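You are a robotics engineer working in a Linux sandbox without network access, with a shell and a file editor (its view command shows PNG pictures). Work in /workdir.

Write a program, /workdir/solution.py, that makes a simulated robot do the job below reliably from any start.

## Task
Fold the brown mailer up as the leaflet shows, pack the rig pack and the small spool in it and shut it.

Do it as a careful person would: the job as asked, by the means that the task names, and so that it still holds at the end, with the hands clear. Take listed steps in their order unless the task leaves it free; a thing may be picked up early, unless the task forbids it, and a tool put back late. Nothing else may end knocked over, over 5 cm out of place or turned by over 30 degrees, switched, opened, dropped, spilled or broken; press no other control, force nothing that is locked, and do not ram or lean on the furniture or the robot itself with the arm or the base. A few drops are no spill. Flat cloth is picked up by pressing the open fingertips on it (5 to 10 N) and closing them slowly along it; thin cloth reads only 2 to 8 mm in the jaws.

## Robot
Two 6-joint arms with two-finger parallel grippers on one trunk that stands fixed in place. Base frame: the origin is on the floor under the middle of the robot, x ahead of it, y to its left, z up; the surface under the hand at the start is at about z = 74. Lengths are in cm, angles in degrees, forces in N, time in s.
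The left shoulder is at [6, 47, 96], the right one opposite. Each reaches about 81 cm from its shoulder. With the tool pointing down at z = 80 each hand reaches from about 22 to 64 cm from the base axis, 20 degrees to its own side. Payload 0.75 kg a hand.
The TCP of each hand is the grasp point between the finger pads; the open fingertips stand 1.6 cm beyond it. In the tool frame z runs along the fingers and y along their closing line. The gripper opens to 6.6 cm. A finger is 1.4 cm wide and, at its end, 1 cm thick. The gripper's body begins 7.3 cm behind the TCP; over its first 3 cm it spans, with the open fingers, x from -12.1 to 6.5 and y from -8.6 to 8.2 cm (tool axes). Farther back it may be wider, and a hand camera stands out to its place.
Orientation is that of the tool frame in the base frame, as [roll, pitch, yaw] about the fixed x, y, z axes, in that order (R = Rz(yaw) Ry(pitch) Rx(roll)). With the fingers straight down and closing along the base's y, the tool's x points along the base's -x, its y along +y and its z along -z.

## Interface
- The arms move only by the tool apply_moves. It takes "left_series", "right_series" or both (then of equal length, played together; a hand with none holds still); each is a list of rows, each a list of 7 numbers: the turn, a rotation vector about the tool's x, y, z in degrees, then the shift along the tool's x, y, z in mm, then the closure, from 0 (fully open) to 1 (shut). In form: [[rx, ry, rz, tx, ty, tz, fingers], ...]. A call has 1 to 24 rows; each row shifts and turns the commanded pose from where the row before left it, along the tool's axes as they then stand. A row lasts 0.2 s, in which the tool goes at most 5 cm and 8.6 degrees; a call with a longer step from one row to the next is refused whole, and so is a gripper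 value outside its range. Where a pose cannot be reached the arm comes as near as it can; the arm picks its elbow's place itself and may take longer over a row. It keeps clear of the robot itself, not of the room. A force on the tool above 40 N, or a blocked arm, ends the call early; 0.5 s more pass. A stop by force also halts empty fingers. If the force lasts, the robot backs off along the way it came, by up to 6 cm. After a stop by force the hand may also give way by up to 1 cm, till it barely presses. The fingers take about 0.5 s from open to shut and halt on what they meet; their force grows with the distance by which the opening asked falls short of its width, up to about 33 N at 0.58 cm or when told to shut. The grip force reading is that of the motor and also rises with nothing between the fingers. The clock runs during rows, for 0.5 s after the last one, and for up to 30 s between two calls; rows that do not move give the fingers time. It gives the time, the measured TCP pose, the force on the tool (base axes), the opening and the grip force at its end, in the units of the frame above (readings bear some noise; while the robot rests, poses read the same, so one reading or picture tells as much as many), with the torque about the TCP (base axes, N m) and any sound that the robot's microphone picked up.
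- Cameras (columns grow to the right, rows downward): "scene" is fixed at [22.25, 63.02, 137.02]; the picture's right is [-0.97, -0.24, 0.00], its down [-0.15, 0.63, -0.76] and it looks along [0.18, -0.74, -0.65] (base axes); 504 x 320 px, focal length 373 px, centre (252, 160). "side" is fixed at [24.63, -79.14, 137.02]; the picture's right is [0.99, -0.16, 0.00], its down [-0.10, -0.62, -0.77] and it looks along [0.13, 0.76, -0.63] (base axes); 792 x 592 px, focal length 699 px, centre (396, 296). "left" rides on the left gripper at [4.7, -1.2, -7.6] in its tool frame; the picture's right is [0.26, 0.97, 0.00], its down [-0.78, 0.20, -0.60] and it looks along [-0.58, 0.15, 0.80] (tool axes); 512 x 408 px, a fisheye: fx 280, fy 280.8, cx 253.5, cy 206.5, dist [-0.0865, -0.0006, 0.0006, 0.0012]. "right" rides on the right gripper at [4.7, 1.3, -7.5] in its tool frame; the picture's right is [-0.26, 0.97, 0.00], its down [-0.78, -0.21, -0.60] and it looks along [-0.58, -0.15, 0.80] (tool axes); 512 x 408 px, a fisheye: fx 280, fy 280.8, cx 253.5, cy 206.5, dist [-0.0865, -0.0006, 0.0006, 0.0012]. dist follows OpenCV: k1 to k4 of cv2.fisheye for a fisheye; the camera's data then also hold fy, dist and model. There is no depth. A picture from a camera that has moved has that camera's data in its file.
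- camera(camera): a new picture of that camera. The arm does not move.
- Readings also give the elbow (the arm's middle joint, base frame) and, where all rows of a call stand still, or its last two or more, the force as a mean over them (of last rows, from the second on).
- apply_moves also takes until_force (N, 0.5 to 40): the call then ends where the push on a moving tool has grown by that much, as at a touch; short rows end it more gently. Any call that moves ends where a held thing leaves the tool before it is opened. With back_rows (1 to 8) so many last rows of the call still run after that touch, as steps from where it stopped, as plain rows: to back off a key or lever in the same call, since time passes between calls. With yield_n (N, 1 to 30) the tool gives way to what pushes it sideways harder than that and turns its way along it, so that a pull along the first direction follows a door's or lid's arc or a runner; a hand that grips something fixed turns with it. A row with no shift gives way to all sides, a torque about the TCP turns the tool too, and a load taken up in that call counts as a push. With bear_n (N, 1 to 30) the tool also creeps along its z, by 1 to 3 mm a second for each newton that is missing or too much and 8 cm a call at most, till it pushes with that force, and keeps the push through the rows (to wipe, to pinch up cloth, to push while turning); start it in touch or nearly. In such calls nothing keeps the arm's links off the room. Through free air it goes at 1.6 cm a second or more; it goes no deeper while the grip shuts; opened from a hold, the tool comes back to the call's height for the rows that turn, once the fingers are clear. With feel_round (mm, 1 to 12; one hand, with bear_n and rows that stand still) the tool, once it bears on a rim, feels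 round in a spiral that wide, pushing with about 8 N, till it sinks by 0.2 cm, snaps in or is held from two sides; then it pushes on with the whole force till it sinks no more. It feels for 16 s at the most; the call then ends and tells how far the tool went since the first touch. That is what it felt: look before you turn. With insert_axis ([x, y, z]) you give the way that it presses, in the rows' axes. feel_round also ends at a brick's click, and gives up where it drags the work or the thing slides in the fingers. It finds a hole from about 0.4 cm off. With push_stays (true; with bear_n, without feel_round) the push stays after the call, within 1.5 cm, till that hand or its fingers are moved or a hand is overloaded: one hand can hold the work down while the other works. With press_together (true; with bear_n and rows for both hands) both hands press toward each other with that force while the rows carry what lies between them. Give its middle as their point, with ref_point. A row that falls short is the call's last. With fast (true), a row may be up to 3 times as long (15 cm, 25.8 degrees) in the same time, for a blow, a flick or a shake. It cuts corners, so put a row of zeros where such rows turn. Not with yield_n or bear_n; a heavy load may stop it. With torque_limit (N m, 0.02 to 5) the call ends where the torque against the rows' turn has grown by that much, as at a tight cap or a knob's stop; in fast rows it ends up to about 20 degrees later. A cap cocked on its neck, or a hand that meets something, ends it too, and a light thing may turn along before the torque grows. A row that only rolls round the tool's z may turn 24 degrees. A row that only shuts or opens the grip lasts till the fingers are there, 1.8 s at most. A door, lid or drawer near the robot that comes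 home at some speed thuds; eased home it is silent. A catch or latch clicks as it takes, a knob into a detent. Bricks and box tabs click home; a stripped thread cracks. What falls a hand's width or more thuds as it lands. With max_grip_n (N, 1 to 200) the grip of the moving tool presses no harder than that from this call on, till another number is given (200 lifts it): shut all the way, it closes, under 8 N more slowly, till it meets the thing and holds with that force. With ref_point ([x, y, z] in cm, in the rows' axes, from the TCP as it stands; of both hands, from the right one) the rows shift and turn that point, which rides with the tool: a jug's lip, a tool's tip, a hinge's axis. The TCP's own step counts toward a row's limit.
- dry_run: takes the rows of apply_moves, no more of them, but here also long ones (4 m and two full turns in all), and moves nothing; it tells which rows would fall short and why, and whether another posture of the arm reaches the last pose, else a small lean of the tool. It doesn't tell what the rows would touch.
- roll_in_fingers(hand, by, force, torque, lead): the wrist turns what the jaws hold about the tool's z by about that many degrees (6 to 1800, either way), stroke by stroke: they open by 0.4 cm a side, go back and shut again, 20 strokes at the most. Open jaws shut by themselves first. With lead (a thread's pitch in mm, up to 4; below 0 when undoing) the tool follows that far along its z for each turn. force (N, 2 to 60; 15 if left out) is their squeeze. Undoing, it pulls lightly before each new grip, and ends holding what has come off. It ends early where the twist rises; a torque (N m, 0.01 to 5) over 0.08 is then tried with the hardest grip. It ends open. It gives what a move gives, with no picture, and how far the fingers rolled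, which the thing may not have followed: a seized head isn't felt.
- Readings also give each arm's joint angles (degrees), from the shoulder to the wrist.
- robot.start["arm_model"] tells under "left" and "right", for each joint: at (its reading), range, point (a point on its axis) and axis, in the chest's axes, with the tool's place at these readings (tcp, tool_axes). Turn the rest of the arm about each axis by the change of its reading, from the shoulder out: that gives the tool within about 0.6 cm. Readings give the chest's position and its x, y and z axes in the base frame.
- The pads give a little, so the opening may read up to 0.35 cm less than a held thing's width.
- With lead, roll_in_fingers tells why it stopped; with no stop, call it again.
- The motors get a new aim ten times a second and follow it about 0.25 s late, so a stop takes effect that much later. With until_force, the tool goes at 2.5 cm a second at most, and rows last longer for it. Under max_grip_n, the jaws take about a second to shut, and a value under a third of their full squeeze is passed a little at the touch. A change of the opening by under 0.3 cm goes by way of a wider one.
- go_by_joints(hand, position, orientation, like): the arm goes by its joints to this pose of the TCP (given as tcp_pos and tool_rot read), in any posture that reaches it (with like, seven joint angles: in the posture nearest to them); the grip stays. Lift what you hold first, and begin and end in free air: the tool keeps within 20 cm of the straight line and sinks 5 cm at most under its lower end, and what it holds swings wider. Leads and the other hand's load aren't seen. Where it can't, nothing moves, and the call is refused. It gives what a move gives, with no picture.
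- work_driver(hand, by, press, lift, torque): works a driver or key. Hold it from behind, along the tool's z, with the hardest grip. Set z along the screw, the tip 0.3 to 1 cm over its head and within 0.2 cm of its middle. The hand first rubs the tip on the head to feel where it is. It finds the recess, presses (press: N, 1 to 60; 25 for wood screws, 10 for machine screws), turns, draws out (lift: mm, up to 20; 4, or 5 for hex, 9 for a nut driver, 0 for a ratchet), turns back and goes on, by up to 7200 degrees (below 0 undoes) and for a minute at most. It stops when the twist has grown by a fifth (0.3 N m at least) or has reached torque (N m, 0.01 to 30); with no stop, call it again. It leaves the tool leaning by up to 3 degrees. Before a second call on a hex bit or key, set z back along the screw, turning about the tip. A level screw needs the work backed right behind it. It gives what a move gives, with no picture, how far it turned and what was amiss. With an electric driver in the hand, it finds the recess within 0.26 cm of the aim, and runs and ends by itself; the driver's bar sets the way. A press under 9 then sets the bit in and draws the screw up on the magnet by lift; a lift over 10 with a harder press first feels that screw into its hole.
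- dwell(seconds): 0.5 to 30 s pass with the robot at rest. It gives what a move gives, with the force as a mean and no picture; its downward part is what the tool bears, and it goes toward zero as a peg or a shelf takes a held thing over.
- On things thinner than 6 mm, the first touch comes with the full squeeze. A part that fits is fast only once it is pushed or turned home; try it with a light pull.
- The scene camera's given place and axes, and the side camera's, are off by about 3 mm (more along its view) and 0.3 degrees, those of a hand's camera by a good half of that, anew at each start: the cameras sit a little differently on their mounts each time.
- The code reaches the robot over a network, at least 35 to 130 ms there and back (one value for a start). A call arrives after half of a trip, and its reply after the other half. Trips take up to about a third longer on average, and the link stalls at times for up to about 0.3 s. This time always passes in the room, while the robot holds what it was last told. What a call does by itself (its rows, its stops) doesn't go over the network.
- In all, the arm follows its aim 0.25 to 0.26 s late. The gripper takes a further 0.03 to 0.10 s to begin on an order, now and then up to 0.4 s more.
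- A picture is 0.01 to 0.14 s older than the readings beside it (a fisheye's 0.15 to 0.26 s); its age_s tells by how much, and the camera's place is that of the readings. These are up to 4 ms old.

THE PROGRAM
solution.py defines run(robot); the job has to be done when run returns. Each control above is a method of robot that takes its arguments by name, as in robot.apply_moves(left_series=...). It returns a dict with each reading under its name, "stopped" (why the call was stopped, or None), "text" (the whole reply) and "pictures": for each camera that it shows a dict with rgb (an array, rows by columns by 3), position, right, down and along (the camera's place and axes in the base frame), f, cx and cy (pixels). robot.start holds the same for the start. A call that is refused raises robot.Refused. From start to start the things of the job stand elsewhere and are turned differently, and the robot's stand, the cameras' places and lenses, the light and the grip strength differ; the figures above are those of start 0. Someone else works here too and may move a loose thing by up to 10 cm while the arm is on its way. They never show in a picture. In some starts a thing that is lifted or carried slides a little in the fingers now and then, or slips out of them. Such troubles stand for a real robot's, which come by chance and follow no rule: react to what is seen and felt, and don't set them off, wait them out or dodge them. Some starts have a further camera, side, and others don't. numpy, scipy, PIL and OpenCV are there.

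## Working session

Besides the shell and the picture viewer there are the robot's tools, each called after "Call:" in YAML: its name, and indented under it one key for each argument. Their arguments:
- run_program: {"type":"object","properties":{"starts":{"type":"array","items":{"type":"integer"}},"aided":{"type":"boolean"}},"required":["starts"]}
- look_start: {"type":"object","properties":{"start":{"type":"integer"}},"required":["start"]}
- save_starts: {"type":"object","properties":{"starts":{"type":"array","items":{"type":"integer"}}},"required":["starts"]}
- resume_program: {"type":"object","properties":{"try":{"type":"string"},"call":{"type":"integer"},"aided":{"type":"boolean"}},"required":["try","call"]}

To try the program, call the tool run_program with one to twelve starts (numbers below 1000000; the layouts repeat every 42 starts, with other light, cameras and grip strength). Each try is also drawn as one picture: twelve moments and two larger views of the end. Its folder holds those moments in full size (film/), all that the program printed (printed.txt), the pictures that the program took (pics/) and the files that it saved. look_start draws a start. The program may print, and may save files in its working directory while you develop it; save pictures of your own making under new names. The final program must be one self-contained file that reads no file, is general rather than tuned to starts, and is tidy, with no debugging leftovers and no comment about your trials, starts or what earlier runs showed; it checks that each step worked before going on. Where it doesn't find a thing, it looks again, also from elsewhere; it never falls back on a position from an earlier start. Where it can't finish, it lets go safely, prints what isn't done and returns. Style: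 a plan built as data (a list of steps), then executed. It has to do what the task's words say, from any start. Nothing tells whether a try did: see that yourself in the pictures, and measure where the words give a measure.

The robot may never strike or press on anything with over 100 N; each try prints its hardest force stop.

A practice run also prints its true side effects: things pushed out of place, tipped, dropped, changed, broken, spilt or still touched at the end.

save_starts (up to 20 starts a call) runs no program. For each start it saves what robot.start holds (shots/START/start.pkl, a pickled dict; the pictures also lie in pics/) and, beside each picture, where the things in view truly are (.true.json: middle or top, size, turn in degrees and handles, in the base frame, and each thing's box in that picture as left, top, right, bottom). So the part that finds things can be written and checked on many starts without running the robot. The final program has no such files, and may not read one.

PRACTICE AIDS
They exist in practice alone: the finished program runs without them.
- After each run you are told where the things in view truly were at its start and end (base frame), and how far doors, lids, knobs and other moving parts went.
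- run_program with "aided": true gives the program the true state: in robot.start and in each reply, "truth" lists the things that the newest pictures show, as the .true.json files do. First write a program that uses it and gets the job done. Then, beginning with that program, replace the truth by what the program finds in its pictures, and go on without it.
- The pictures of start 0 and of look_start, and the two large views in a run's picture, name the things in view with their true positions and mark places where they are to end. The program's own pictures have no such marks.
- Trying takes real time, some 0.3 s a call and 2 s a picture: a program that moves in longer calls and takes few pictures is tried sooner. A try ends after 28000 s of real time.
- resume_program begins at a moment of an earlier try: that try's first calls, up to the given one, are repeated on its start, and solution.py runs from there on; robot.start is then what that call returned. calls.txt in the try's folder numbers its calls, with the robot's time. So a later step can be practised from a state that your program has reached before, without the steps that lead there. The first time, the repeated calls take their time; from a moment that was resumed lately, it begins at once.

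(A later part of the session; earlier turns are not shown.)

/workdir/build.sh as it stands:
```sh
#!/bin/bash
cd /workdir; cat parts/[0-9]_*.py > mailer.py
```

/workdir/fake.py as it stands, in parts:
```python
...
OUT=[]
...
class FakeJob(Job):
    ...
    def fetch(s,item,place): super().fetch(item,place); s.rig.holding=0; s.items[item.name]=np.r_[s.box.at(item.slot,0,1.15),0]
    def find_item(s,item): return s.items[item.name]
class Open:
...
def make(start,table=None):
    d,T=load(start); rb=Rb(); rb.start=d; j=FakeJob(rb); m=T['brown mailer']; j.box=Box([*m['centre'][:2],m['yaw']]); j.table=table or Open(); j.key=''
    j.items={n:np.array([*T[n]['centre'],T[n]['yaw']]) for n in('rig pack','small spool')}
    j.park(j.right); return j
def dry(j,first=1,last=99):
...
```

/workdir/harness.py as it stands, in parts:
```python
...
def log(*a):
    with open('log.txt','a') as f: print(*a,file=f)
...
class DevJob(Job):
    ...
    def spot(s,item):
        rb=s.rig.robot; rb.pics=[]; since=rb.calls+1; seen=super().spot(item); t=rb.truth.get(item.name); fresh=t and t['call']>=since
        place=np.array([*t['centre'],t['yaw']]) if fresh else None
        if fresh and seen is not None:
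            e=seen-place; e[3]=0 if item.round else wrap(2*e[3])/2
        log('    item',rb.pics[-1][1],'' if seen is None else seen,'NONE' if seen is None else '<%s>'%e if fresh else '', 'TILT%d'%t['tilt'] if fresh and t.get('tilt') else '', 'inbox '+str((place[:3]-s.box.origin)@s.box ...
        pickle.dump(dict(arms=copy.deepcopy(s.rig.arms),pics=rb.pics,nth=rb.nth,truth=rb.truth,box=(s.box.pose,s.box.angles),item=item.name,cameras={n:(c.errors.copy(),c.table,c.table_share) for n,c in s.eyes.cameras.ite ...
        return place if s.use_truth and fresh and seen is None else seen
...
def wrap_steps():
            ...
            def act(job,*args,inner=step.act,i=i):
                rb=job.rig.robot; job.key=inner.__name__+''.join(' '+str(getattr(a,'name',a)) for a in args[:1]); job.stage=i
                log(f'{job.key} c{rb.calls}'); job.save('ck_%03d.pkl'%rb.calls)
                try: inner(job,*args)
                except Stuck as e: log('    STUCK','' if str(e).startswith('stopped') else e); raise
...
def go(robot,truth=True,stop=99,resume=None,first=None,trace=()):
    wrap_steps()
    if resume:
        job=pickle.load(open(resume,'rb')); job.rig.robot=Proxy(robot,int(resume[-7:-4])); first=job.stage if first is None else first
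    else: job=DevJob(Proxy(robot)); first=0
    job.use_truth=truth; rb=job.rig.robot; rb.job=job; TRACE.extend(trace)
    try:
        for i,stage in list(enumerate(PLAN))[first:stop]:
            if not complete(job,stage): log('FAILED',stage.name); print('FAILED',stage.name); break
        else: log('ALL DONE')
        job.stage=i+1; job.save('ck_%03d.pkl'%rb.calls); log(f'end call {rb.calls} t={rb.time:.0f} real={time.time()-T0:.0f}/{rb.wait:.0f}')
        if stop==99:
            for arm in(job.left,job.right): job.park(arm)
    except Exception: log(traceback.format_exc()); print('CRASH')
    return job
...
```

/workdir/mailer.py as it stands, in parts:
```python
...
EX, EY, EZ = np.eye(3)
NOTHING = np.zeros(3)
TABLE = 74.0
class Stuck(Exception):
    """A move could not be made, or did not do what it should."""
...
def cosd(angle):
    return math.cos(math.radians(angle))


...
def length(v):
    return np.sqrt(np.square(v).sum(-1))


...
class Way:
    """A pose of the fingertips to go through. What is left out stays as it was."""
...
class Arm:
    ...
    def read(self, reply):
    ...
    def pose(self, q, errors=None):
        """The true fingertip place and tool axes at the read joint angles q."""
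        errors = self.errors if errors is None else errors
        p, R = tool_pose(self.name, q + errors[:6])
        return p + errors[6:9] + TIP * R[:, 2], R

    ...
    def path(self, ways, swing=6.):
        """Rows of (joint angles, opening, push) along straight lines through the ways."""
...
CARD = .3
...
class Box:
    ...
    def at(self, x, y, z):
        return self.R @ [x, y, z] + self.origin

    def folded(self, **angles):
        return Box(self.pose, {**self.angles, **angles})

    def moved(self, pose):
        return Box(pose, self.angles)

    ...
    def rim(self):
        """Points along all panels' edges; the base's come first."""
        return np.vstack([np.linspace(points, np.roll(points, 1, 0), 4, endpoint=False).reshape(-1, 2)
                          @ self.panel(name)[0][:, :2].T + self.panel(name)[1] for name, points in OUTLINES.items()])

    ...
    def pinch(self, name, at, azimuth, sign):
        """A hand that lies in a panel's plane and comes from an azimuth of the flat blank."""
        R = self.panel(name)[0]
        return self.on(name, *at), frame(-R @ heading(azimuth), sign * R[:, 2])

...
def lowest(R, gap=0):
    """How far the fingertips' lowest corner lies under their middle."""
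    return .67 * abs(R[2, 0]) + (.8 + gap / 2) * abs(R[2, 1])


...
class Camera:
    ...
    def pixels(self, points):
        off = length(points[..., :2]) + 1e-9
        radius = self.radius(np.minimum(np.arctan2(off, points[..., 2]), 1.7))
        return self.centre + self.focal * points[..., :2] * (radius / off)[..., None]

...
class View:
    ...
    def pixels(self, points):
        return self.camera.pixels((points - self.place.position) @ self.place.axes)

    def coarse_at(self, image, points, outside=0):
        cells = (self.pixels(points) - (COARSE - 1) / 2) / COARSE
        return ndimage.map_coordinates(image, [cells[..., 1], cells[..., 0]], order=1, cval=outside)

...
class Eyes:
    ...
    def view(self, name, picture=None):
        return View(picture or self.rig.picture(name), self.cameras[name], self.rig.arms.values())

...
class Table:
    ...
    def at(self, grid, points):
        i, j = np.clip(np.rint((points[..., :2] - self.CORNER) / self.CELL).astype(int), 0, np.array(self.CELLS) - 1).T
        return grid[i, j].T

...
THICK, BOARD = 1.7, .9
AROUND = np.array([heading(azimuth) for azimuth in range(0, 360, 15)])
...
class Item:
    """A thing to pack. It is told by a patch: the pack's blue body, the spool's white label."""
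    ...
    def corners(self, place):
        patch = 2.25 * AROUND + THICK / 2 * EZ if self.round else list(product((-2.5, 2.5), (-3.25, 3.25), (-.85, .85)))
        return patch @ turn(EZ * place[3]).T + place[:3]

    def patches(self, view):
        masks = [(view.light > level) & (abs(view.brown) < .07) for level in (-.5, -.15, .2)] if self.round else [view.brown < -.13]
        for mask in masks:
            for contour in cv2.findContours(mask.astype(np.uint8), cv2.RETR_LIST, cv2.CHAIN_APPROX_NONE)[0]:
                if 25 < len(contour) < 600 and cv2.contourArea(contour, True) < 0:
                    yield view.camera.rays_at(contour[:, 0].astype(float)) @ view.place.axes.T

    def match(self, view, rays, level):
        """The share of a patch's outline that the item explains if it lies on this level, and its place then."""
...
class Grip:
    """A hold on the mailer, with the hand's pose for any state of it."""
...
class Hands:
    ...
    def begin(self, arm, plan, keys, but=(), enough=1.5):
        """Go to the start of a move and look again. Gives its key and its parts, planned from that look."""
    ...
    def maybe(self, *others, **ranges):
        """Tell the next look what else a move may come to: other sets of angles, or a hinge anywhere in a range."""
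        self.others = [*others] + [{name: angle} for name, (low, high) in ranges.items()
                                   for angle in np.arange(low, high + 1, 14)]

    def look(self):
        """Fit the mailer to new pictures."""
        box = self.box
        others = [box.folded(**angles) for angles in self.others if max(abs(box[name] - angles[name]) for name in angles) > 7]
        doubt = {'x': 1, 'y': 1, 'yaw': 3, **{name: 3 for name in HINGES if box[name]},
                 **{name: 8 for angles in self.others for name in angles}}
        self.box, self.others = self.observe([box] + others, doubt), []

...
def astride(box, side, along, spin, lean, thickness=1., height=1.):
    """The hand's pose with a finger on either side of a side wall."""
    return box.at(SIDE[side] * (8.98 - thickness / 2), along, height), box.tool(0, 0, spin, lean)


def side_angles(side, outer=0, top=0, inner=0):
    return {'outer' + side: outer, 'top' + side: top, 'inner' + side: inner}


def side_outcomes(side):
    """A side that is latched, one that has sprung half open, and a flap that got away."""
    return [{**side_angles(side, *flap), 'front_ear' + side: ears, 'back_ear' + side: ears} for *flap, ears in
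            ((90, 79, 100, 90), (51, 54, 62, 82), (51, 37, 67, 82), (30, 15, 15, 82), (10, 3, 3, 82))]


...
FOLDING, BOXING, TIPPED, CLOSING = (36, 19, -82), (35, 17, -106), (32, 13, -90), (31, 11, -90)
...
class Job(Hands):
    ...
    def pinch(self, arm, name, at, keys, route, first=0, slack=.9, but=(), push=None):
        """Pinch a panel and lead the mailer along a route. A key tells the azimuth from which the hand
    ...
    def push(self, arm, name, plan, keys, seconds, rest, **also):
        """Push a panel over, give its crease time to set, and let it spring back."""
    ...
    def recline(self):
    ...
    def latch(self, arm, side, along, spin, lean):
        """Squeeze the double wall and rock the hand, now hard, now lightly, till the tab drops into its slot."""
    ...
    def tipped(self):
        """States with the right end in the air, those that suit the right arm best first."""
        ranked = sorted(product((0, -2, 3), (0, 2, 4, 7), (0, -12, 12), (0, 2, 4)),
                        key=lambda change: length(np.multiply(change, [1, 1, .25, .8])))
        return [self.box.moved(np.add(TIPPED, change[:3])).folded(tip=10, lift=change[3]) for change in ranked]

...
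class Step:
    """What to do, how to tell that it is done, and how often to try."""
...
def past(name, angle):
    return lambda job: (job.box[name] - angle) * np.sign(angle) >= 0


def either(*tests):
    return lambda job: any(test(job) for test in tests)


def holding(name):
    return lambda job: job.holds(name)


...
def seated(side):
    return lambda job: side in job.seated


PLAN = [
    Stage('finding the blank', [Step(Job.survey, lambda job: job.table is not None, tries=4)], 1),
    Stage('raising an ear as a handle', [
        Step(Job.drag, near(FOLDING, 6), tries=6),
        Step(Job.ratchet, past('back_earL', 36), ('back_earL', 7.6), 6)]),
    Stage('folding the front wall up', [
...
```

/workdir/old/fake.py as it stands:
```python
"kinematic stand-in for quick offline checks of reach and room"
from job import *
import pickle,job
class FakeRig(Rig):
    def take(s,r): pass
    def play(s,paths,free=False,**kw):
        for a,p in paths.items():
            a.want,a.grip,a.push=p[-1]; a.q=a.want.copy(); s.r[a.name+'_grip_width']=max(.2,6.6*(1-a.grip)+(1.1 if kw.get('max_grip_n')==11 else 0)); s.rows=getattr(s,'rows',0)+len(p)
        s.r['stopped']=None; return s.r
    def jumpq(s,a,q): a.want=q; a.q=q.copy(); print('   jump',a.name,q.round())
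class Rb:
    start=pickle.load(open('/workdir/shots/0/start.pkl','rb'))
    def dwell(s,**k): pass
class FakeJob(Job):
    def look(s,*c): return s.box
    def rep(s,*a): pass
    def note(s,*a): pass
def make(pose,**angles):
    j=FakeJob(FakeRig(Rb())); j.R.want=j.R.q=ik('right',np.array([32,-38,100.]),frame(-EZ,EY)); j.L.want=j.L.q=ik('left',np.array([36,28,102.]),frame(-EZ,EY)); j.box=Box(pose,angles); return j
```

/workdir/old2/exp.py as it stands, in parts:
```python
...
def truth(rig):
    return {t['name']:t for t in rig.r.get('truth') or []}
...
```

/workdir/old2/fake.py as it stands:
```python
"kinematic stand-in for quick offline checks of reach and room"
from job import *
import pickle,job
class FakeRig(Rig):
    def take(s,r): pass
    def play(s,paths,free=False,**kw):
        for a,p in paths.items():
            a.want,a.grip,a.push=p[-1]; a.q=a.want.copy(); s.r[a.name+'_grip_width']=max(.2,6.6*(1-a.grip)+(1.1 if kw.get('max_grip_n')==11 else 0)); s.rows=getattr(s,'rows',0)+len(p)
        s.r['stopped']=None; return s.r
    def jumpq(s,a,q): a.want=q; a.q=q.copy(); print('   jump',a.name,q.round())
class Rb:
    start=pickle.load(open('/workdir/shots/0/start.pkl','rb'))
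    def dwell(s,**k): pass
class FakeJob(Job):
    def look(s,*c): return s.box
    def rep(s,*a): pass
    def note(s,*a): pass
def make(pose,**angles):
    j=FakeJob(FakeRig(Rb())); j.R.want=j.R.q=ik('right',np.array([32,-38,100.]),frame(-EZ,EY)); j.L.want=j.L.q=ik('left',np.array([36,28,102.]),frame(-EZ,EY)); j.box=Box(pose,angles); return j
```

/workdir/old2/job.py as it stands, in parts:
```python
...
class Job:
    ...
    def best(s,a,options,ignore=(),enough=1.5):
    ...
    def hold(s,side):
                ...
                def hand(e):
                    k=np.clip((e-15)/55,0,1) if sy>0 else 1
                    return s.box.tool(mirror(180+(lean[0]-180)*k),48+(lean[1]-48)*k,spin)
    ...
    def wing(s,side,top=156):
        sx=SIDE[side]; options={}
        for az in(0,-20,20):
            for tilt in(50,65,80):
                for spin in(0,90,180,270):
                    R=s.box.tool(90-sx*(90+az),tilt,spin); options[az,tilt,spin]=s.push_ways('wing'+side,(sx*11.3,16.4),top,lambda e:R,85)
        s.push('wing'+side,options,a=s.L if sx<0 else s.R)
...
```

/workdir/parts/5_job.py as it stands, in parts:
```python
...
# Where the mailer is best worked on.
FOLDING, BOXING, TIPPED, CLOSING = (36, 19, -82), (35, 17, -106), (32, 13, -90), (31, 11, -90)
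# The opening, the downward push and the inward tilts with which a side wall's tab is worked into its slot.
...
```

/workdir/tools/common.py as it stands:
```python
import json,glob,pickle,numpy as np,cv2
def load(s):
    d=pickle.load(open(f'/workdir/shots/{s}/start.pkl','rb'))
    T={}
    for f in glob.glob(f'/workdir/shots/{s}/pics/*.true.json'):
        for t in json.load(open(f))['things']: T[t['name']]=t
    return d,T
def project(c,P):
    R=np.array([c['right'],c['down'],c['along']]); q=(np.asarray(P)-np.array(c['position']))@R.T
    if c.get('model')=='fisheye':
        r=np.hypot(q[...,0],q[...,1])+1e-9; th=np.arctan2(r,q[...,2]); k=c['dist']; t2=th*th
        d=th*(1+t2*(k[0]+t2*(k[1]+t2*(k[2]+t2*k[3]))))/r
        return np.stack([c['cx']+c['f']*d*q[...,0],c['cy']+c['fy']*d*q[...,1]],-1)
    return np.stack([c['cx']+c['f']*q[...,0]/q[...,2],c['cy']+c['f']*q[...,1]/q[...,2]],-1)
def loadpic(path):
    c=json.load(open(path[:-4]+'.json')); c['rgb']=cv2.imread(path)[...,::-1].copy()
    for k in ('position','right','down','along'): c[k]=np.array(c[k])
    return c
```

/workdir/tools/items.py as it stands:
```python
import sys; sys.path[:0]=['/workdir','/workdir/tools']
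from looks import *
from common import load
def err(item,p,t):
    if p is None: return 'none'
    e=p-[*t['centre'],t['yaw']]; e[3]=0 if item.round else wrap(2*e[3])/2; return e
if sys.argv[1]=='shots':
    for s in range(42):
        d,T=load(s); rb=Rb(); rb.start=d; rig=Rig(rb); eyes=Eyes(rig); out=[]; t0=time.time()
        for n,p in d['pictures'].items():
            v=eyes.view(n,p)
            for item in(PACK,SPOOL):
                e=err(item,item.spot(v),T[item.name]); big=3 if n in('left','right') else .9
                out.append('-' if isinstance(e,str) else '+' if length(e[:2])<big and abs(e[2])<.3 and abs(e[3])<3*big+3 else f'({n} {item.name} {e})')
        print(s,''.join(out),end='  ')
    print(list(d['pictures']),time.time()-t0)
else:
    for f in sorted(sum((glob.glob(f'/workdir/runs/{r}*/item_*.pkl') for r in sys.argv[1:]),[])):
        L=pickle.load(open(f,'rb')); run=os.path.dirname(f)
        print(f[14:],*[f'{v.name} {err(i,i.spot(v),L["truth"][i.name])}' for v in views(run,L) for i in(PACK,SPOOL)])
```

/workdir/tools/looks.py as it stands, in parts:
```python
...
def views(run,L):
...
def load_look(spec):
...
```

```bash
cd /workdir && cat tools/looks.py && cat > /tmp/it.py <<'E'
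import sys; sys.path[:0]=['/workdir','/workdir/tools']
from looks import *
ims=[]
for a in sys.argv[1:]:
    r,s,c=a.split(':'); run=glob.glob(f'/workdir/runs/{r}_start{s}')[0]
    L=pickle.load(open(f'{run}/item_{c}.pkl','rb'))
    v=views(run,L)[0]; im=v.rgb.clip(0,255).astype(np.uint8).copy()
    for it in (PACK,SPOOL):
        t=L['truth'][it.name]
        for p in v.pixels(it.corners(np.array([*t['centre'],t['yaw']]))): cv2.circle(im,tuple(int(x) for x in p),1,(255,0,0),-1)
    ims.append(im)
cv2.imwrite('/tmp/m.png',np.hstack(ims)[...,::-1])
E
python /tmp/it.py 080:13:331 080:13:343
```

```text
import sys,glob,pickle,os; sys.path[:0]=['/workdir','/workdir/tools']
from harness import *
from common import loadpic
def files(run): return sorted(f for f in glob.glob(f'{run}/pics/*.png') if not os.path.basename(f).startswith('000'))
def picfiles(run,L):
    F=files(run)
    if 'nth' in L: return F[L['nth']-len(L['pics']):L['nth']]
    calls=[int(l.split()[0]) for l in open(run+'/calls.txt') if l.split()[-1]=='camera']
    for shift in (0,1,2,3):
        try: out=[F[calls.index(c-shift)] for c,_ in L['pics']]
        except ValueError: continue
        if all(f.endswith(n+'.png') for f,(_,n) in zip(out,L['pics'])): return out
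class Rb: pass
CACHE={}
def views(run,L):
    out=[]
    for f,(_,n) in zip(picfiles(run,L),L['pics']):
        pic=loadpic(f); cam=Camera(pic,L['arms'].get(n)); e,cam.table,cam.table_share=L['cameras'][n]; cam.errors[:]=e
        if (run,n) in CACHE and not os.environ.get('OLD'): cam.table=CACHE[run,n]
        elif (cam.table[0]-cam.table[2])/cam.table.sum()>.06 and not os.environ.get('OLD'):
            c=np.vstack([cv2.imread(g)[::8,::8,::-1].reshape(-1,3) for g in files(run) if g.endswith(n+'.png')][::3]).astype(np.float32); c=c[(c.sum(1)>200)&(c.sum(1)<480)]
            cam.table=CACHE.setdefault((run,n),np.median(c[(c[:,0]-c[:,2])/c.sum(1)<.03],0)) if (run,n) not in CACHE else CACHE[run,n]
        out.append(View(pic,cam,L['arms'].values())); out[-1].name=n; out[-1].raw=pic['rgb']
    return out
def draw(v,box,col=(0,255,0),img=None):
    img=np.ascontiguousarray(v.raw[...,::-1]).copy() if img is None else img
    for name,pts in OUTLINES.items():
        for a,b in zip(pts,np.roll(pts,1,0)):
            P=np.array([box.on(name,*p) for p in np.linspace(a,b,6)]); cv2.polylines(img,[np.rint(v.pixels(P)*8).astype(np.int32)],False,col,1,cv2.LINE_AA,3)
    return img
def load_look(spec):
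    r,s,n=spec.split(':'); run=f'/workdir/runs/{int(r):03d}_start{s}'
    f=(glob.glob(f'{run}/look_{int(n):03d}.pkl')+glob.glob(f'{run}/item_{int(n):03d}.pkl'))[0]; return run,pickle.load(open(f,'rb'))
def tile(v,img,centre,size=400):
    "crop round a point"
    if not v.camera.arm:
        c=v.pixels(centre); h=int(v.camera.focal[0]*26/length(centre-v.place.position)); x,y=np.clip(c,h,[img.shape[1]-h,img.shape[0]-h]).astype(int); img=img[max(y-h,0):y+h,max(x-h,0):x+h]
    return cv2.resize(img,(size*img.shape[1]//img.shape[0],size),interpolation=cv2.INTER_CUBIC)
def sheet(rows,out='/tmp/m.png'):
    rows=[np.hstack(r) for r in rows]; w=max(r.shape[1] for r in rows); cv2.imwrite(out,np.vstack([np.pad(r,((0,0),(0,w-r.shape[1]),(0,0))) for r in rows]))
if __name__=='__main__':
    rows=[]
    for spec in sys.argv[1:]:
        run,L=load_look(spec); c=Box(*(L.get('true') or L.get('box') or L['states'][0])).at(0,0,4)
        rows.append([tile(v,np.ascontiguousarray(v.raw[...,::-1]),c,360) for v in views(run,L)])
    sheet(rows)
```

View /tmp/m.png

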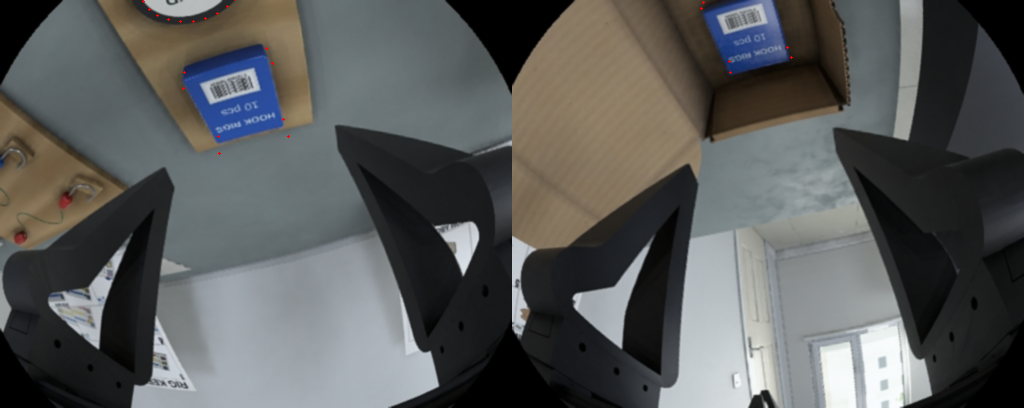

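```bash
cd /workdir && cat > /tmp/sub.py <<'E'
def sub(path, old, new):
    path='/workdir/parts/'+{'1':'1_base','2':'2_model','3':'3_eyes','4':'4_moves','5':'5_job','7':'7_plan'}[str(path)]+'.py' if len(str(path))==1 else path
    s=open(path).read(); assert s.count(old)==1,(s.count(old),old[:70]); open(path,'w').write(s.replace(old,new))
E
cp /tmp/sub.py tools/sub.py; cat > /tmp/e.py <<'E'
from sub import sub
# items
sub(3,"""abs(best.fun[:-1]) < .08 + .6 * pixel""","""abs(best.fun[:-1]) < (.08 if self.round else .16) + .6 * pixel""")
sub(3,"25 < len(contour) < 600","25 < len(contour) < 900")
sub(3,'''    def spot(self, view):
        """The item's middle and yaw, or None."""
        matches = [(*self.match(view, rays, TABLE + BOARD), rays) for rays in self.patches(view)]
        share, place, rays = max(matches, key=lambda match: match[0], default=(0, None, None))
        if share < .55:
            return None
        on_board = view.coarse_at(view.evidence, place[:3] - THICK / 2 * EZ + 4.3 * AROUND).sum() > 0
        return place if on_board else self.match(view, rays, TABLE)[1]


PACK, SPOOL = Item('rig pack', 5., False, -3), Item('small spool', 5.4, True, 3.5)''',
'''    def spot(self, view, level=None):
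        """The item's middle and yaw, or None. With no level given, it lies on a board or on the table."""
        matches = [(*self.match(view, rays, level or TABLE + BOARD), rays) for rays in self.patches(view)]
        share, place, rays = max(matches, key=lambda match: match[0], default=(0, None, None))
        if share < .55:
            return None
        on_board = view.coarse_at(view.evidence, place[:3] - THICK / 2 * EZ + 4.3 * AROUND).sum() > 0
        return place if level or on_board else self.match(view, rays, TABLE)[1]


PACK, SPOOL = Item('rig pack', 5., False, -3.3), Item('small spool', 5.4, True, 3.9)''')
sub(3,"self.at(self.to_edge, rim[:16]).min())\n\n\n\n","self.at(self.to_edge, rim[:16]).min())\n\n\n")
sub(5,'''def pack_ways(box, item, place, gate, grasp, spin, lean):''','''def held_middle(R):
    """From the fingertips to the middle of an item that they hold."""
    return (THICK / 2 - lowest(R) - .3) * R[:, 2] / R[2, 2]


def pack_ways(box, item, place, slot, gate, grasp, spin, lean):''')
sub(5,'''    holding = lambda middle, R: middle - (THICK / 2 - lowest(R) - .3) * R[:, 2] / R[2, 2]
    p0, p1 = holding(place[:3], R0), holding(box.at(item.slot, 0, CARD + .3 + THICK / 2), R1)
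''','''    p0, p1 = place[:3] - held_middle(R0), box.at(slot, 0, CARD + .3 + THICK / 2) - held_middle(R1)
''')
sub(5,'''    held = partial(Way, gap=item.width, touch=-1)
''','''    held, brushed = partial(Way, gap=item.width, touch=-1), box.folded(lid=box['lid'] - 10)
''')
sub(5,'''Way(p1, step=1.2, shun=('topL', 'topR'))],
            [Way(gap=item.width + .5, rows=3),''','''Way(p1, step=1.2, box=brushed, shun=('topL', 'topR'))],
            [Way(gap=item.width + .5, rows=3, box=brushed),''')
sub(5,'''        arm = self.right
        plan = lambda *key: pack_ways(self.box, item, place, *key)
''','''        arm, slot = self.right, item.slot
        plan = lambda *key: pack_ways(self.box, item, place, slot, *key)
''')
sub(5,'''        self.look()
        _, _, enter, leave = plan(*key)
''','''        self.look()
        slot -= self.off_middle(item) @ self.box.R[:, 0]
        _, _, enter, leave = plan(*key)
''')
sub(5,'''    def hold_lid(self):
        keys = [(slope, 7.1 / cosd(slope)) for slope in (10, 22, 34)]
        self.box = self.box.folded(wingR=0)
        self.pinch(self.right, 'lid', (5.6, 15.5), keys, lambda box: [box.folded(lid=-8)], slack=2,
                   but=['wingR', 'tuck'], push=6)
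''','''    def off_middle(self, item):
        """How far an item sits from its proper place in the right hand."""
        p, R = self.right.pose(self.right.q)
        middle = p + held_middle(R)
        seen = item.spot(self.eyes.view('right'), middle[2] - THICK / 2)
        return NOTHING if seen is None or length(seen[:3] - middle) > 2.5 else seen[:3] - middle

    def hold_lid(self):
        """The right hand pinches the lid close under the tuck flap, across the wing."""
        keys = [(slope, 7.1 / cosd(slope)) for slope in (4, 10, 18)]
        self.pinch(self.right, 'lid', (5.6, 17.8), keys, lambda box: [box.folded(lid=-8, wingR=0)], slack=3,
                   but=['wingR', 'tuck'], push=10)
''')
sub(5,"(-4, 24.4), 118, 62,","(-2, 24.8), 118 + 6 * self.attempt, 62,")
# wedged lid
sub(4,'''    back: float = 7

''','''    back: float = 7
    after: dict = field(default_factory=dict)       # the angles that hinges spring to when the hold ends

''')
sub(4,'''        self.box = self.box.folded(lift=0, tip=0, rock=0)
        p, R = arm.pose(arm.want)
''','''        self.others += [{name: self.box[name]} for name in grip.after]
        self.box = self.box.folded(lift=0, tip=0, rock=0, **grip.after)
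        p, R = arm.pose(arm.want)
''')
sub(5,'''    def recline(self):
''','''    def recline(self):
        """Bend the lid back out of the way. Its wing may catch behind the right hand till that lets go."""
''')
sub(5,'''        self.box = self.box.folded(lid=-49, wingR=18)
        self.maybe(lid=(-63, 0), wingR=(0, 30))
''','''        self.box = self.box.folded(lid=-78, wingR=38)
        self.maybe(*(dict(lid=lid, wingR=-.4 * lid) for lid in range(-63, 1, 14)))
        self.grips[self.right].after = dict(lid=-46, wingR=22)
''')
# latching
sub(5,"self.attempt, self.seated, self.packed = 0, set(), set()","self.attempt, self.latched, self.seated, self.packed = 0, set(), set(), set()")
sub(5,'''            if self.rig.clicks > clicks:
                break
''','''            if self.rig.clicks > clicks:
                self.latched.add(side)
                break
''')
sub(5,'''    def seat(self, side):
        """Press a side wall's top strip till its tab clicks into the base."""
        arm, clicks = self.left if side == 'L' else self.right, self.rig.clicks
''','''    def latch_again(self, side):
        key = self.over_wall(self.hand(side), side)
        self.maybe(*side_outcomes(side))
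        self.latch(self.hand(side), side, *key)

    def seat(self, side):
        """Press a side wall's top strip, so that its tab goes all the way into the base."""
        arm, clicks = self.hand(side), self.rig.clicks
''')
sub(5,'''        self.maybe(side_angles(side, 90, 66, 112), *side_outcomes(side)[:3])
        self.go(arm, *ways)
        self.look()
        if self.rig.clicks > clicks or self.box['top' + side] > 84:
            self.seated.add(side)

    def take_wall(self, arm, side, *states):
        """Pinch a finished side wall from above, in a way that allows for these states."""
        def plan(*key):
            p, R = astride(self.box, side, *key)
            return [[Way(p + 7.5 * EZ, R, 3.4), Way(p)],
''','''        self.maybe(*side_outcomes(side)[1:3], *[side_angles(side, 90, 66, 112)] * (side not in self.latched))
        self.go(arm, *ways)
        self.look()
        clicked = side in self.latched or self.rig.clicks > clicks
        if self.box['outer' + side] > 82 and (clicked or self.attempt and self.box['top' + side] > 84):
            self.seated.add(side)

    def over_wall(self, arm, side, *states):
        """Set the open fingers astride a side wall, in a way that allows for these states."""
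        def plan(*key):
            p, R = astride(self.box, side, *key)
            return [[Way(p + 7.5 * EZ, R, 3.4), Way(p)],
''')
sub(5,'''        (along, spin, lean), (ways, _) = self.begin(arm, plan, product((-1,), (180, 0), (14, 7, 0, -7)),
                                                    [*side_angles(side), 'front_ear' + side, 'back_ear' + side], 3)
        self.go(arm, *ways)
        self.grips[arm] = Grip('wall', partial(astride, side=side, along=along, spin=spin, lean=lean), 3, 6.5)
        self.go(arm, Way(gap=0, rows=4))
''','''        key, (ways, _) = self.begin(arm, plan, product((-1,), (180, 0), (14, 7, 0, -7)),
                                    [*side_angles(side), 'front_ear' + side, 'back_ear' + side], 3)
        self.go(arm, *ways)
        return key
''')
sub(5,'''        self.take_wall(self.left, 'L', self.box.folded(tip=10), self.tipped()[0], self.box.moved(CLOSING))
''','''        key = self.over_wall(self.left, 'L', self.box.folded(tip=10), self.tipped()[0], self.box.moved(CLOSING))
        self.grips[self.left] = Grip('wall', lambda box: astride(box, 'L', *key), 3, 6.5)
        self.go(self.left, Way(gap=0, rows=4))
''')
sub(4,'''    def other(self, arm):''','''    def hand(self, side):
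        return self.left if side == 'L' else self.right

    def other(self, arm):''')
sub(5,"self.push(self.left if sign < 0 else self.right, name, plan, keys, 3, 86, **sagged)","self.push(self.hand(name[-1]), name, plan, keys, 3, 86, **sagged)")
sub(5,'''        self.push(self.left if sign < 0 else self.right, 'wing' + side, plan,
                  product((0, -20, 20), (50, 65, 80), (0, 90, 180, 270)), 3, 92)''','''        self.push(self.hand(side), 'wing' + side, plan, product((0, -20, 20), (50, 65, 80), (0, 90, 180, 270)), 3, 92)''')
sub(7,'''def seated(side):
    return lambda job: side in job.seated
''','''def made_fast(side):
    return [Step(Job.latch_again, lambda job: side in job.latched or job.box['outer' + side] < 75, (side,), 1, False),
            Step(Job.seat, lambda job: side in job.seated, (side,))]
''')
sub(7,"Step(Job.seat, seated('L'), ('L',))]),","*made_fast('L')]),")
sub(7,"Step(Job.seat, seated('R'), ('R',))]),","*made_fast('R')]),")
sub(7,"Step(Job.tip_up, holding('wall')),","Step(Job.tip_up, either(holding('wall'), past('outerR', 82))),")
sub(7,"('L', 156)","('L', 170)")
E
PYTHONPATH=tools python /tmp/e.py && ./build.sh && grep -n "pickle\|def save" harness.py | head
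```

```text
2:import sys,os,time,pickle,copy,traceback
56:        pickle.dump(dict(state,pics=rb.pics,nth=rb.nth,true=true and (true.pose,true.angles),known=A),open('look_%03d.pkl'%since,'wb'))
72:        pickle.dump(dict(arms=copy.deepcopy(s.rig.arms),pics=rb.pics,nth=rb.nth,truth=rb.truth,box=(s.box.pose,s.box.angles),item=item.name,cameras={n:(c.errors.copy(),c.table,c.table_share) for n,c in s.eyes.cameras.items()}),open('item_%03d.pkl'%rb.calls,'wb'))
74:    def save(s,name):
76:        try: pickle.dump(s,open(name,'wb'))
91:        job=pickle.load(open(resume,'rb')); job.rig.robot=Proxy(robot,int(resume[-7:-4])); first=job.stage if first is None else first
```

```bash
cd /workdir && cat > /tmp/e.py <<'E'
from sub import sub
sub(7,"lambda job: side in job.latched or job.box['outer' + side] < 75, (side,), 1, False)","lambda job: side in job.latched, (side,), 1, False)")
sub(5,'''        arm, clicks = self.hand(side), self.rig.clicks

''','''        arm, clicks = self.hand(side), self.rig.clicks
        if self.box['outer' + side] < 75:
            raise Stuck('the side has sprung open')

''')
sub('harness.py',"; job.save('ck_%03d.pkl'%rb.calls)\n","\n")
sub('harness.py',"job.stage=i+1; job.save('ck_%03d.pkl'%rb.calls); log","log")
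sub('harness.py',"    def save(s,name):","""    def off_middle(s,item):
        r=super().off_middle(item); t=s.rig.robot.truth.get(item.name); p,R=s.right.pose(s.right.q)
        log('    inhand',r@s.box.R,'true',(s.offset+t['centre']-p-held_middle(R))@s.box.R if t else ''); return r
    def save(s,name):""")
sub('fake.py',"    def find_item(s,item)","    def off_middle(s,item): return NOTHING\n    def latch(s,arm,side,*k): super().latch(arm,side,*k); s.latched.add(side)\n    def find_item(s,item)")
E
PYTHONPATH=tools python /tmp/e.py && ./build.sh && export OMP_NUM_THREADS=1 && (python fake.py 13 | tail -16 & python tools/items.py shots > /tmp/items.txt; wait); cat /tmp/items.txt;  python tools/items.py 080 | head -3; cat scan.py
```

```text
fold_ear back_earR 1.2 joints ((35, 25), 210) [ 32.  13. -90.]
fold_ear front_earR 0.8 joints ((15, 38), 180) [ 32.  13. -90.]
fold_ear front_earR 1.1 joints ((15, 38), 270) [ 32.  13. -90.]
close_right 0.8 joints (-0.4, 180, 14) [ 32.  13. -90.]
close_right 1.5 mailer (-0.4, 180, 14) [ 32.  13. -90.]
seat R 1.5 joints (-0.4, 180, 14) [ 31.  11. -90.]
pack rig pack 0.1 joints (20, (82.0), 270, 21) [ 31.  11. -90.]
pack small spool 1.0 joints (20, 180, 90, -8) [ 31.  11. -90.]
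hold_lid 1.5 joints (18, 7.465381792091697, -1) [ 31.  11. -90.]
fold_wing L 1.2 joints (-20, 65, 180) [ 31.  11. -90.]
fold_tuck 1.2 joints ((180, 55), 180) [ 31.  11. -90.]
hold_tuck 1.5 joints (135, 4.525483399593904, 1) [ 31.  11. -90.]
fold_wing R 1.2 joints (0, 65, 90) [ 31.  11. -90.]
tuck_in 1.3 mailer (15, 270) [ 31.  11. -90.]
tuck_in 1.5 joints (3, 90) [ 31.  11. -90.]
press_lid 1.5 joints (90,) [ 31.  11. -90.]
0 -++-+-++  1 (scene rig pack [ 1.1 -1.6 -0.9  1.7])--(right small spool [-2.8  1.7  0.   0. ])-(left small spool [2.  2.7 0.  0. ])++  2 (scene rig pack [ 0.5 -0.9  0.  -4.8])(scene small spool [ 0.4 -0.9  0.   0. ])++-+++  3 +++++-++  4 ++++(left rig pack [ 1.1 -3.6  0.   3.6])-++  5 (scene rig pack [-0.3  0.9  0.   1.1])(scene small spool [-0.1  0.9  0.   0. ])++-(left small spool [-0.3  4.6  0.   0. ])++  6 (scene rig pack [ 1.  -0.8 -0.9  0.5])(scene small spool [0.8 0.7 0.  0. ])+++++-  7 -++-(left rig pack [ 0.8 -3.5 -0.9  1.2])+++  8 ++++-+-+  9 ++++(left rig pack [ 2.5 -3.5  0.   4. ])+++  10 ++++++++  11 --++++++  12 +(scene small spool [-0.   1.1  0.   0. ])++++++  13 +(scene small spool [ 0.6 -1.3 -0.9  0. ])++++--  14 (scene rig pack [-0.  -0.6 -0.9 -1.3])+++++++  15 -(scene small spool [ 0.9  0.4 -0.9  0. ])++++++  16 ++++--++  17 ++++-+--  18 (scene rig pack [ 0.5 -0.8 -0.9  0.3])-++-+++  19 --(right rig pack [ 2.5 -2.   0.   2.7])(right small spool [ 3.7 -2.4  0.   0. ])--++  20 (scene rig pack [1.  0.6 0.  1. ])(scene small spool [1.1 0.6 0.  0. ])++--++  21 ++-----+  22 ++++-+++  23 (scene rig pack [ 0.7 -2.9 -0.9  2.8])(scene small spool [ 0.4 -1.2  0.   0. ])++-(left small spool [-4.1 -0.9  0.   0. ])(side rig pack [ 1.  -0.5  0.   2.8])(side small spool [ 1.1 -0.3  0.   0. ])  24 ++(right rig pack [ 1.2 -3.2  0.   2.9])(right small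 spool [ 1.2 -3.5  0.   0. ])-+++  25 (scene rig pack [ 1.2 -0.8  0.  -2.3])(scene small spool [ 1.1 -1.   0.   0. ])++(left rig pack [ 2.9 -3.   0.   1.1])(left small spool [ 3.1 -3.8  0.   0. ])++  26 ++++-+++  27 (scene rig pack [-1.3 -0.   0.   3.2])(scene small spool [-1.2 -0.2  0.   0. ])---+++  28 -+++(left rig pack [1.5 4.1 0.  5.3])(left small spool [2.  3.4 0.  0. ])++  29 -(scene small spool [ 0.4 -1.   0.   0. ])(right rig pack [-2.2 -2.2  0.   1.6])+--++  30 (scene rig pack [ 0.3 -2.9 -0.9 -2.6])(scene small spool [ 0.2 -1.1  0.   0. ])++(left rig pack [-1.1 -3.8 -0.9  2.1])+(side rig pack [ 0.3 -0.9  0.  -0.4])(side small spool [ 0.4 -0.9  0.   0. ])  31 (scene rig pack [ 0.3 -1.2 -0.9  4. ])-++-+++  32 (scene rig pack [ 0.7 -1.2 -0.9  0.5])+++-(left small spool [-1.5  5.5  0.   0. ])(side rig pack [1.  0.3 0.  0.1])(side small spool [0.9 0.2 0.  0. ])  33 ++++---+  34 +-++-(left small spool [ 3.8 -3.4  0.   0. ])++  35 -+++++(side rig pack [-0.4 -0.9  0.  -0.3])-  36 ++++(left rig pack [1.2 2.8 0.  0.4])+(side rig pack [ 0.3 -1.7  0.   1.5])-  37 -+++----  38 (scene rig pack [-0.6 -1.2 -0.9  3.6])-+++-++  39 --+(right small spool [-3.   0.5  0.   0. ])+-++  40 ++++--(side rig pack [ 1.  -2.9 -0.9 -1.7])(side small spool [ 0.8 -1.5  0.   0. ])  41 ++----++  ['scene', 'right', 'left', 'side'] 0.47156596183776855
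080_start13/item_327.pkl right none right [0.1 0.2 0.  0. ] scene none scene none side [ 0.2  0.3  0.  -0.3] side [0.2 0.2 0.  0. ]
080_start13/item_331.pkl right none right none scene none scene none side [0.5 0.1 0.  0.7] side none
080_start13/item_340.pkl right [0.2 0.2 0.7 0.1] right none
import sys; sys.path.insert(0,'/workdir')
from fake import *
tables=pickle.load(open('/workdir/ck/tables.pkl','rb'))
_ap=Job.approach; CH=[]
def approach(s,arm,*a,**k):
    try: return _ap(s,arm,*a,**k)
    finally: CH.append(OUT[-1])
Job.approach=approach
for s in map(int,sys.argv[1:]):
    j=make(s,tables[s]); CH.clear(); t=time.time()
    try: why=dry(j)
    except Exception as e: why=traceback.format_exc()[-300:]
    low={}
    for k,r,what,key,pose in CH:
        if r<(-.15 if k[:4] in("rais",) else .25): low[k]='%.1f %s'%(r,what[:6])
    print(s,'%ds'%(time.time()-t),'; '.join(f'{k} {v}' for k,v in low.items()),'=> '+why if why else '',flush=True)
```

```bash
cd /workdir && cat > /tmp/d.py <<'E'
import sys; sys.path[:0]=['/workdir','/workdir/tools']
from looks import *
run,L=load_look('080:13:331'); v=views(run,L)[0]
import mailer
ls=mailer.least_squares
def spy(*a,**k):
    r=ls(*a,**k); print(r.x.round(2),r.cost.round(2),r.fun.round(2).tolist()); return r
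mailer.least_squares=spy
for rays in PACK.patches(v):
    for lv in (74.9,): print(len(rays),lv,PACK.match(v,rays,lv))
print(v.place.position, L['truth']['rig pack']['centre'])
E
python /tmp/d.py
```

```text
[ 42.9 -16.4   5.3  -0.4] 0.31 [-0.84, -0.96, -0.46, 0.03, 0.46, 0.82, 0.25, -0.04, 0.02, 0.04, 0.02, -0.07, -0.67, -0.81, -0.41, -0.02, 0.47, 0.84, 0.42, 0.04, 0.05, 0.02, -0.05, -0.19, -0.42]
[ 42.9 -16.4  42.1  -0.2] 0.45 [0.65, -0.03, -0.72, -1.07, -0.02, 1.01, 1.09, 0.54, -0.02, -0.39, 0.18, 0.68, 0.63, 0.0, -0.64, -0.99, -0.04, 1.01, 1.27, 0.67, -0.01, -0.47, 0.14, 0.67, -0.19]
[ 42.9 -16.4  82.9  -0.4] 0.06 [-0.04, 0.03, 0.06, 0.04, -0.02, -0.13, -0.25, -0.08, 0.01, 0.06, 0.08, 0.03, 0.0, 0.03, 0.03, -0.02, -0.03, -0.11, -0.12, -0.0, 0.06, 0.08, 0.06, -0.04, -0.38]
[ 42.9 -16.4 159.2  -0.4] 0.31 [-0.11, -0.02, 0.03, 0.03, -0.01, 0.41, 0.72, 0.39, 0.02, -0.38, -0.79, -0.63, -0.04, 0.01, 0.02, -0.01, -0.0, 0.44, 0.91, 0.54, 0.07, -0.43, -0.95, -0.82, -0.4]
294 74.9 (np.float64(0.0), array([ 42.9, -16.4,  75.8,  82.9]))
[ 32.3 -13.   88.9] [43.8, -16.5, 75.7]
```

```bash
cd /workdir && cat > /tmp/e.py <<'E'
from sub import sub
sub(3,"abs(best.fun[:-1]) < (.08 if self.round else .16) + .6 * pixel","abs(best.fun[:-1]) < self.play + .6 * pixel")
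sub(3,"best.fun.min() > -.25 - pixel","best.fun.min() > -3.2 * self.play - pixel")
sub(3,"    slot: float     # its place along the mailer\n","    play: float     # how far the patch's outline may stray\n    slot: float     # its place along the mailer\n")
sub(3,"Item('rig pack', 5., False, -3.3), Item('small spool', 5.4, True, 3.9)","Item('rig pack', 5., False, .16, -3.3), Item('small spool', 5.4, True, .08, 3.9)")
E
PYTHONPATH=tools python /tmp/e.py && ./build.sh && export OMP_NUM_THREADS=1 && python tools/items.py shots | grep -o "([^)]*)" | awk -F'[][]' '{split($2,a," "); if (a[1]^2+a[2]^2>40) print}'; python tools/items.py 080 | head -3; (python scan.py 5 7 2 > /tmp/s1 & python scan.py 30 9 21 > /tmp/s2; wait); cat /tmp/s1 /tmp/s2
```

```text
(left rig pack [-3.  -8.3  0.  -4.8])
080_start13/item_327.pkl right none right [0.1 0.2 0.  0. ] scene none scene none side [ 0.2  0.3  0.  -0.3] side [0.2 0.2 0.  0. ]
080_start13/item_331.pkl right [-0.9  0.1  0.   0.9] right none scene none scene none side [0.5 0.1 0.  0.7] side none
080_start13/item_340.pkl right [0.2 0.2 0.7 0.1] right none
5 26s pack rig pack 0.1 joints 
7 22s pack rig pack 0.1 joints 
2 19s pack rig pack 0.1 joints 
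30 20s pack rig pack 0.1 joints 
9 21s pack rig pack 0.1 joints 
21 19s pack rig pack 0.1 joints 
```

```bash
cd /workdir && export OMP_NUM_THREADS=1 && cat > /tmp/f.py <<'E'
import sys; sys.path.insert(0,'/workdir')
from fake import *
tables=pickle.load(open('/workdir/ck/tables.pkl','rb'))
mailer.CLOSING=eval(sys.argv[2])
j=make(int(sys.argv[1]),tables[int(sys.argv[1])]); print(sys.argv[2],dry(j),j.box.pose)
k=[o[0] for o in OUT].index('close_right')
print('; '.join('%s %.1f %s %s'%(o[0],o[1],o[2][:3],','.join('%.0f'%v for v in np.hstack(o[3])) if o[3] else '') for o in OUT[k:]))
E
(python /tmp/f.py 5 "(31,8,-90)"; python /tmp/f.py 5 "(32,6,-90)") > /tmp/s1 & (python /tmp/f.py 5 "(31,8,-98)"; python /tmp/f.py 5 "(31,8,-82)") > /tmp/s2; wait; cat /tmp/s1 /tmp/s2
```

```text
(31,8,-90) None [ 31.   8. -90.]
close_right -0.5 thi -0,180,14; close_right 0.2 thi -0,180,14; close_right -0.5 thi -0,180,14; close_right -0.5 thi -0,180,14; close_right 0.2 thi -0,180,14; close_right 0.2 thi -0,180,14; close_right -0.5 thi -0,180,14; close_right 0.2 joi -0,180,14; close_right -0.5 thi -0,180,14; close_right -0.5 thi -0,180,14; close_right 0.8 joi -0,180,14; close_right 1.5 mai -0,180,14; seat R 1.5 joi -0,180,14; pack rig pack 0.9 joi 20,69,270,15; pack small spool 1.0 joi 20,180,90,-8; hold_lid 1.5 joi 18,7,1; fold_wing L 1.2 joi -20,65,180; fold_tuck 1.2 joi 180,55,180; hold_tuck 1.5 joi 115,4,1; fold_wing R 1.2 joi 0,65,270; tuck_in 0.8 thi 15,315; tuck_in 1.4 oth 3,90; press_lid 1.5 joi 90
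(32,6,-90) None [ 32.   7. -90.]
close_right -0.5 thi -0,180,14; close_right 0.2 thi -0,180,14; close_right -0.5 thi -0,180,14; close_right -0.5 thi -0,180,14; close_right 0.2 thi -0,180,14; close_right 0.2 thi -0,180,14; close_right -0.5 thi -0,180,14; close_right 0.2 joi -0,180,14; close_right -0.5 thi -0,180,14; close_right -0.5 thi -0,180,14; close_right 0.8 joi -0,180,14; close_right 0.9 thi -0,180,14; seat R 1.5 joi -0,180,14; pack rig pack 1.0 mai 20,69,270,15; pack small spool 1.0 joi 20,180,90,-8; hold_lid 1.5 joi 10,7,1; fold_wing L 1.2 joi -20,65,180; fold_tuck 1.2 joi 180,55,180; hold_tuck 1.5 joi 115,4,1; fold_wing R 1.2 joi 0,80,270; tuck_in 0.8 thi 15,315; tuck_in 1.4 oth 3,90; press_lid 1.5 joi 90
(31,8,-98) None [ 31.   8. -98.]
close_right -0.5 thi -0,180,14; close_right 0.2 thi -0,180,14; close_right -0.5 thi -0,180,14; close_right -0.5 thi -0,180,14; close_right 0.2 thi -0,180,14; close_right 0.2 thi -0,180,14; close_right -0.5 thi -0,180,14; close_right 0.2 joi -0,180,14; close_right -0.5 thi -0,180,14; close_right -0.5 thi -0,180,14; close_right 0.8 joi -0,180,14; close_right 1.5 mai -0,180,14; seat R 1.5 joi -0,180,14; pack rig pack 0.9 joi 20,69,270,15; pack small spool 1.0 joi 20,180,270,0; hold_lid 1.5 joi 18,7,1; fold_wing L 1.2 joi -20,65,180; fold_tuck 1.2 joi 180,55,180; hold_tuck 1.5 joi 135,5,1; fold_wing R 1.2 joi 0,65,270; tuck_in 1.2 joi 45,270; tuck_in 1.5 joi 3,90; press_lid 1.5 joi 90
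(31,8,-82) None [ 31.   8. -82.]
close_right -0.5 thi -0,180,14; close_right 0.2 thi -0,180,14; close_right -0.5 thi -0,180,14; close_right -0.5 thi -0,180,14; close_right 0.2 thi -0,180,14; close_right 0.2 thi -0,180,14; close_right -0.5 thi -0,180,14; close_right 0.2 joi -0,180,14; close_right -0.5 thi -0,180,14; close_right -0.5 thi -0,180,14; close_right 0.8 joi -0,180,14; close_right 1.5 mai -0,180,14; seat R 1.5 joi -0,180,14; pack rig pack 0.8 joi 20,69,270,15; pack small spool 1.0 joi 20,180,90,-8; hold_lid 1.5 joi 10,7,1; fold_wing L 1.2 joi -20,65,180; fold_tuck 1.2 joi 180,55,180; hold_tuck 1.5 joi 115,4,1; fold_wing R 1.2 joi 0,80,270; tuck_in 1.1 mai 15,225; tuck_in 1.5 joi 3,90; press_lid 1.5 joi 90
```

```bash
cd /workdir && sed -i 's/(32, 13, -90), (31, 11, -90)/(32, 13, -90), (31, 9.5, -92)/' parts/5_job.py && ./build.sh && cat > solution.py <<'E'
import sys; sys.path.insert(0,'/workdir')
from harness import *
def run(robot):
    for st in PLAN: st.rounds=min(st.rounds,2)
    go(robot,trace=['tuck_in','press_lid'])
E
```

```text
(no output)
```

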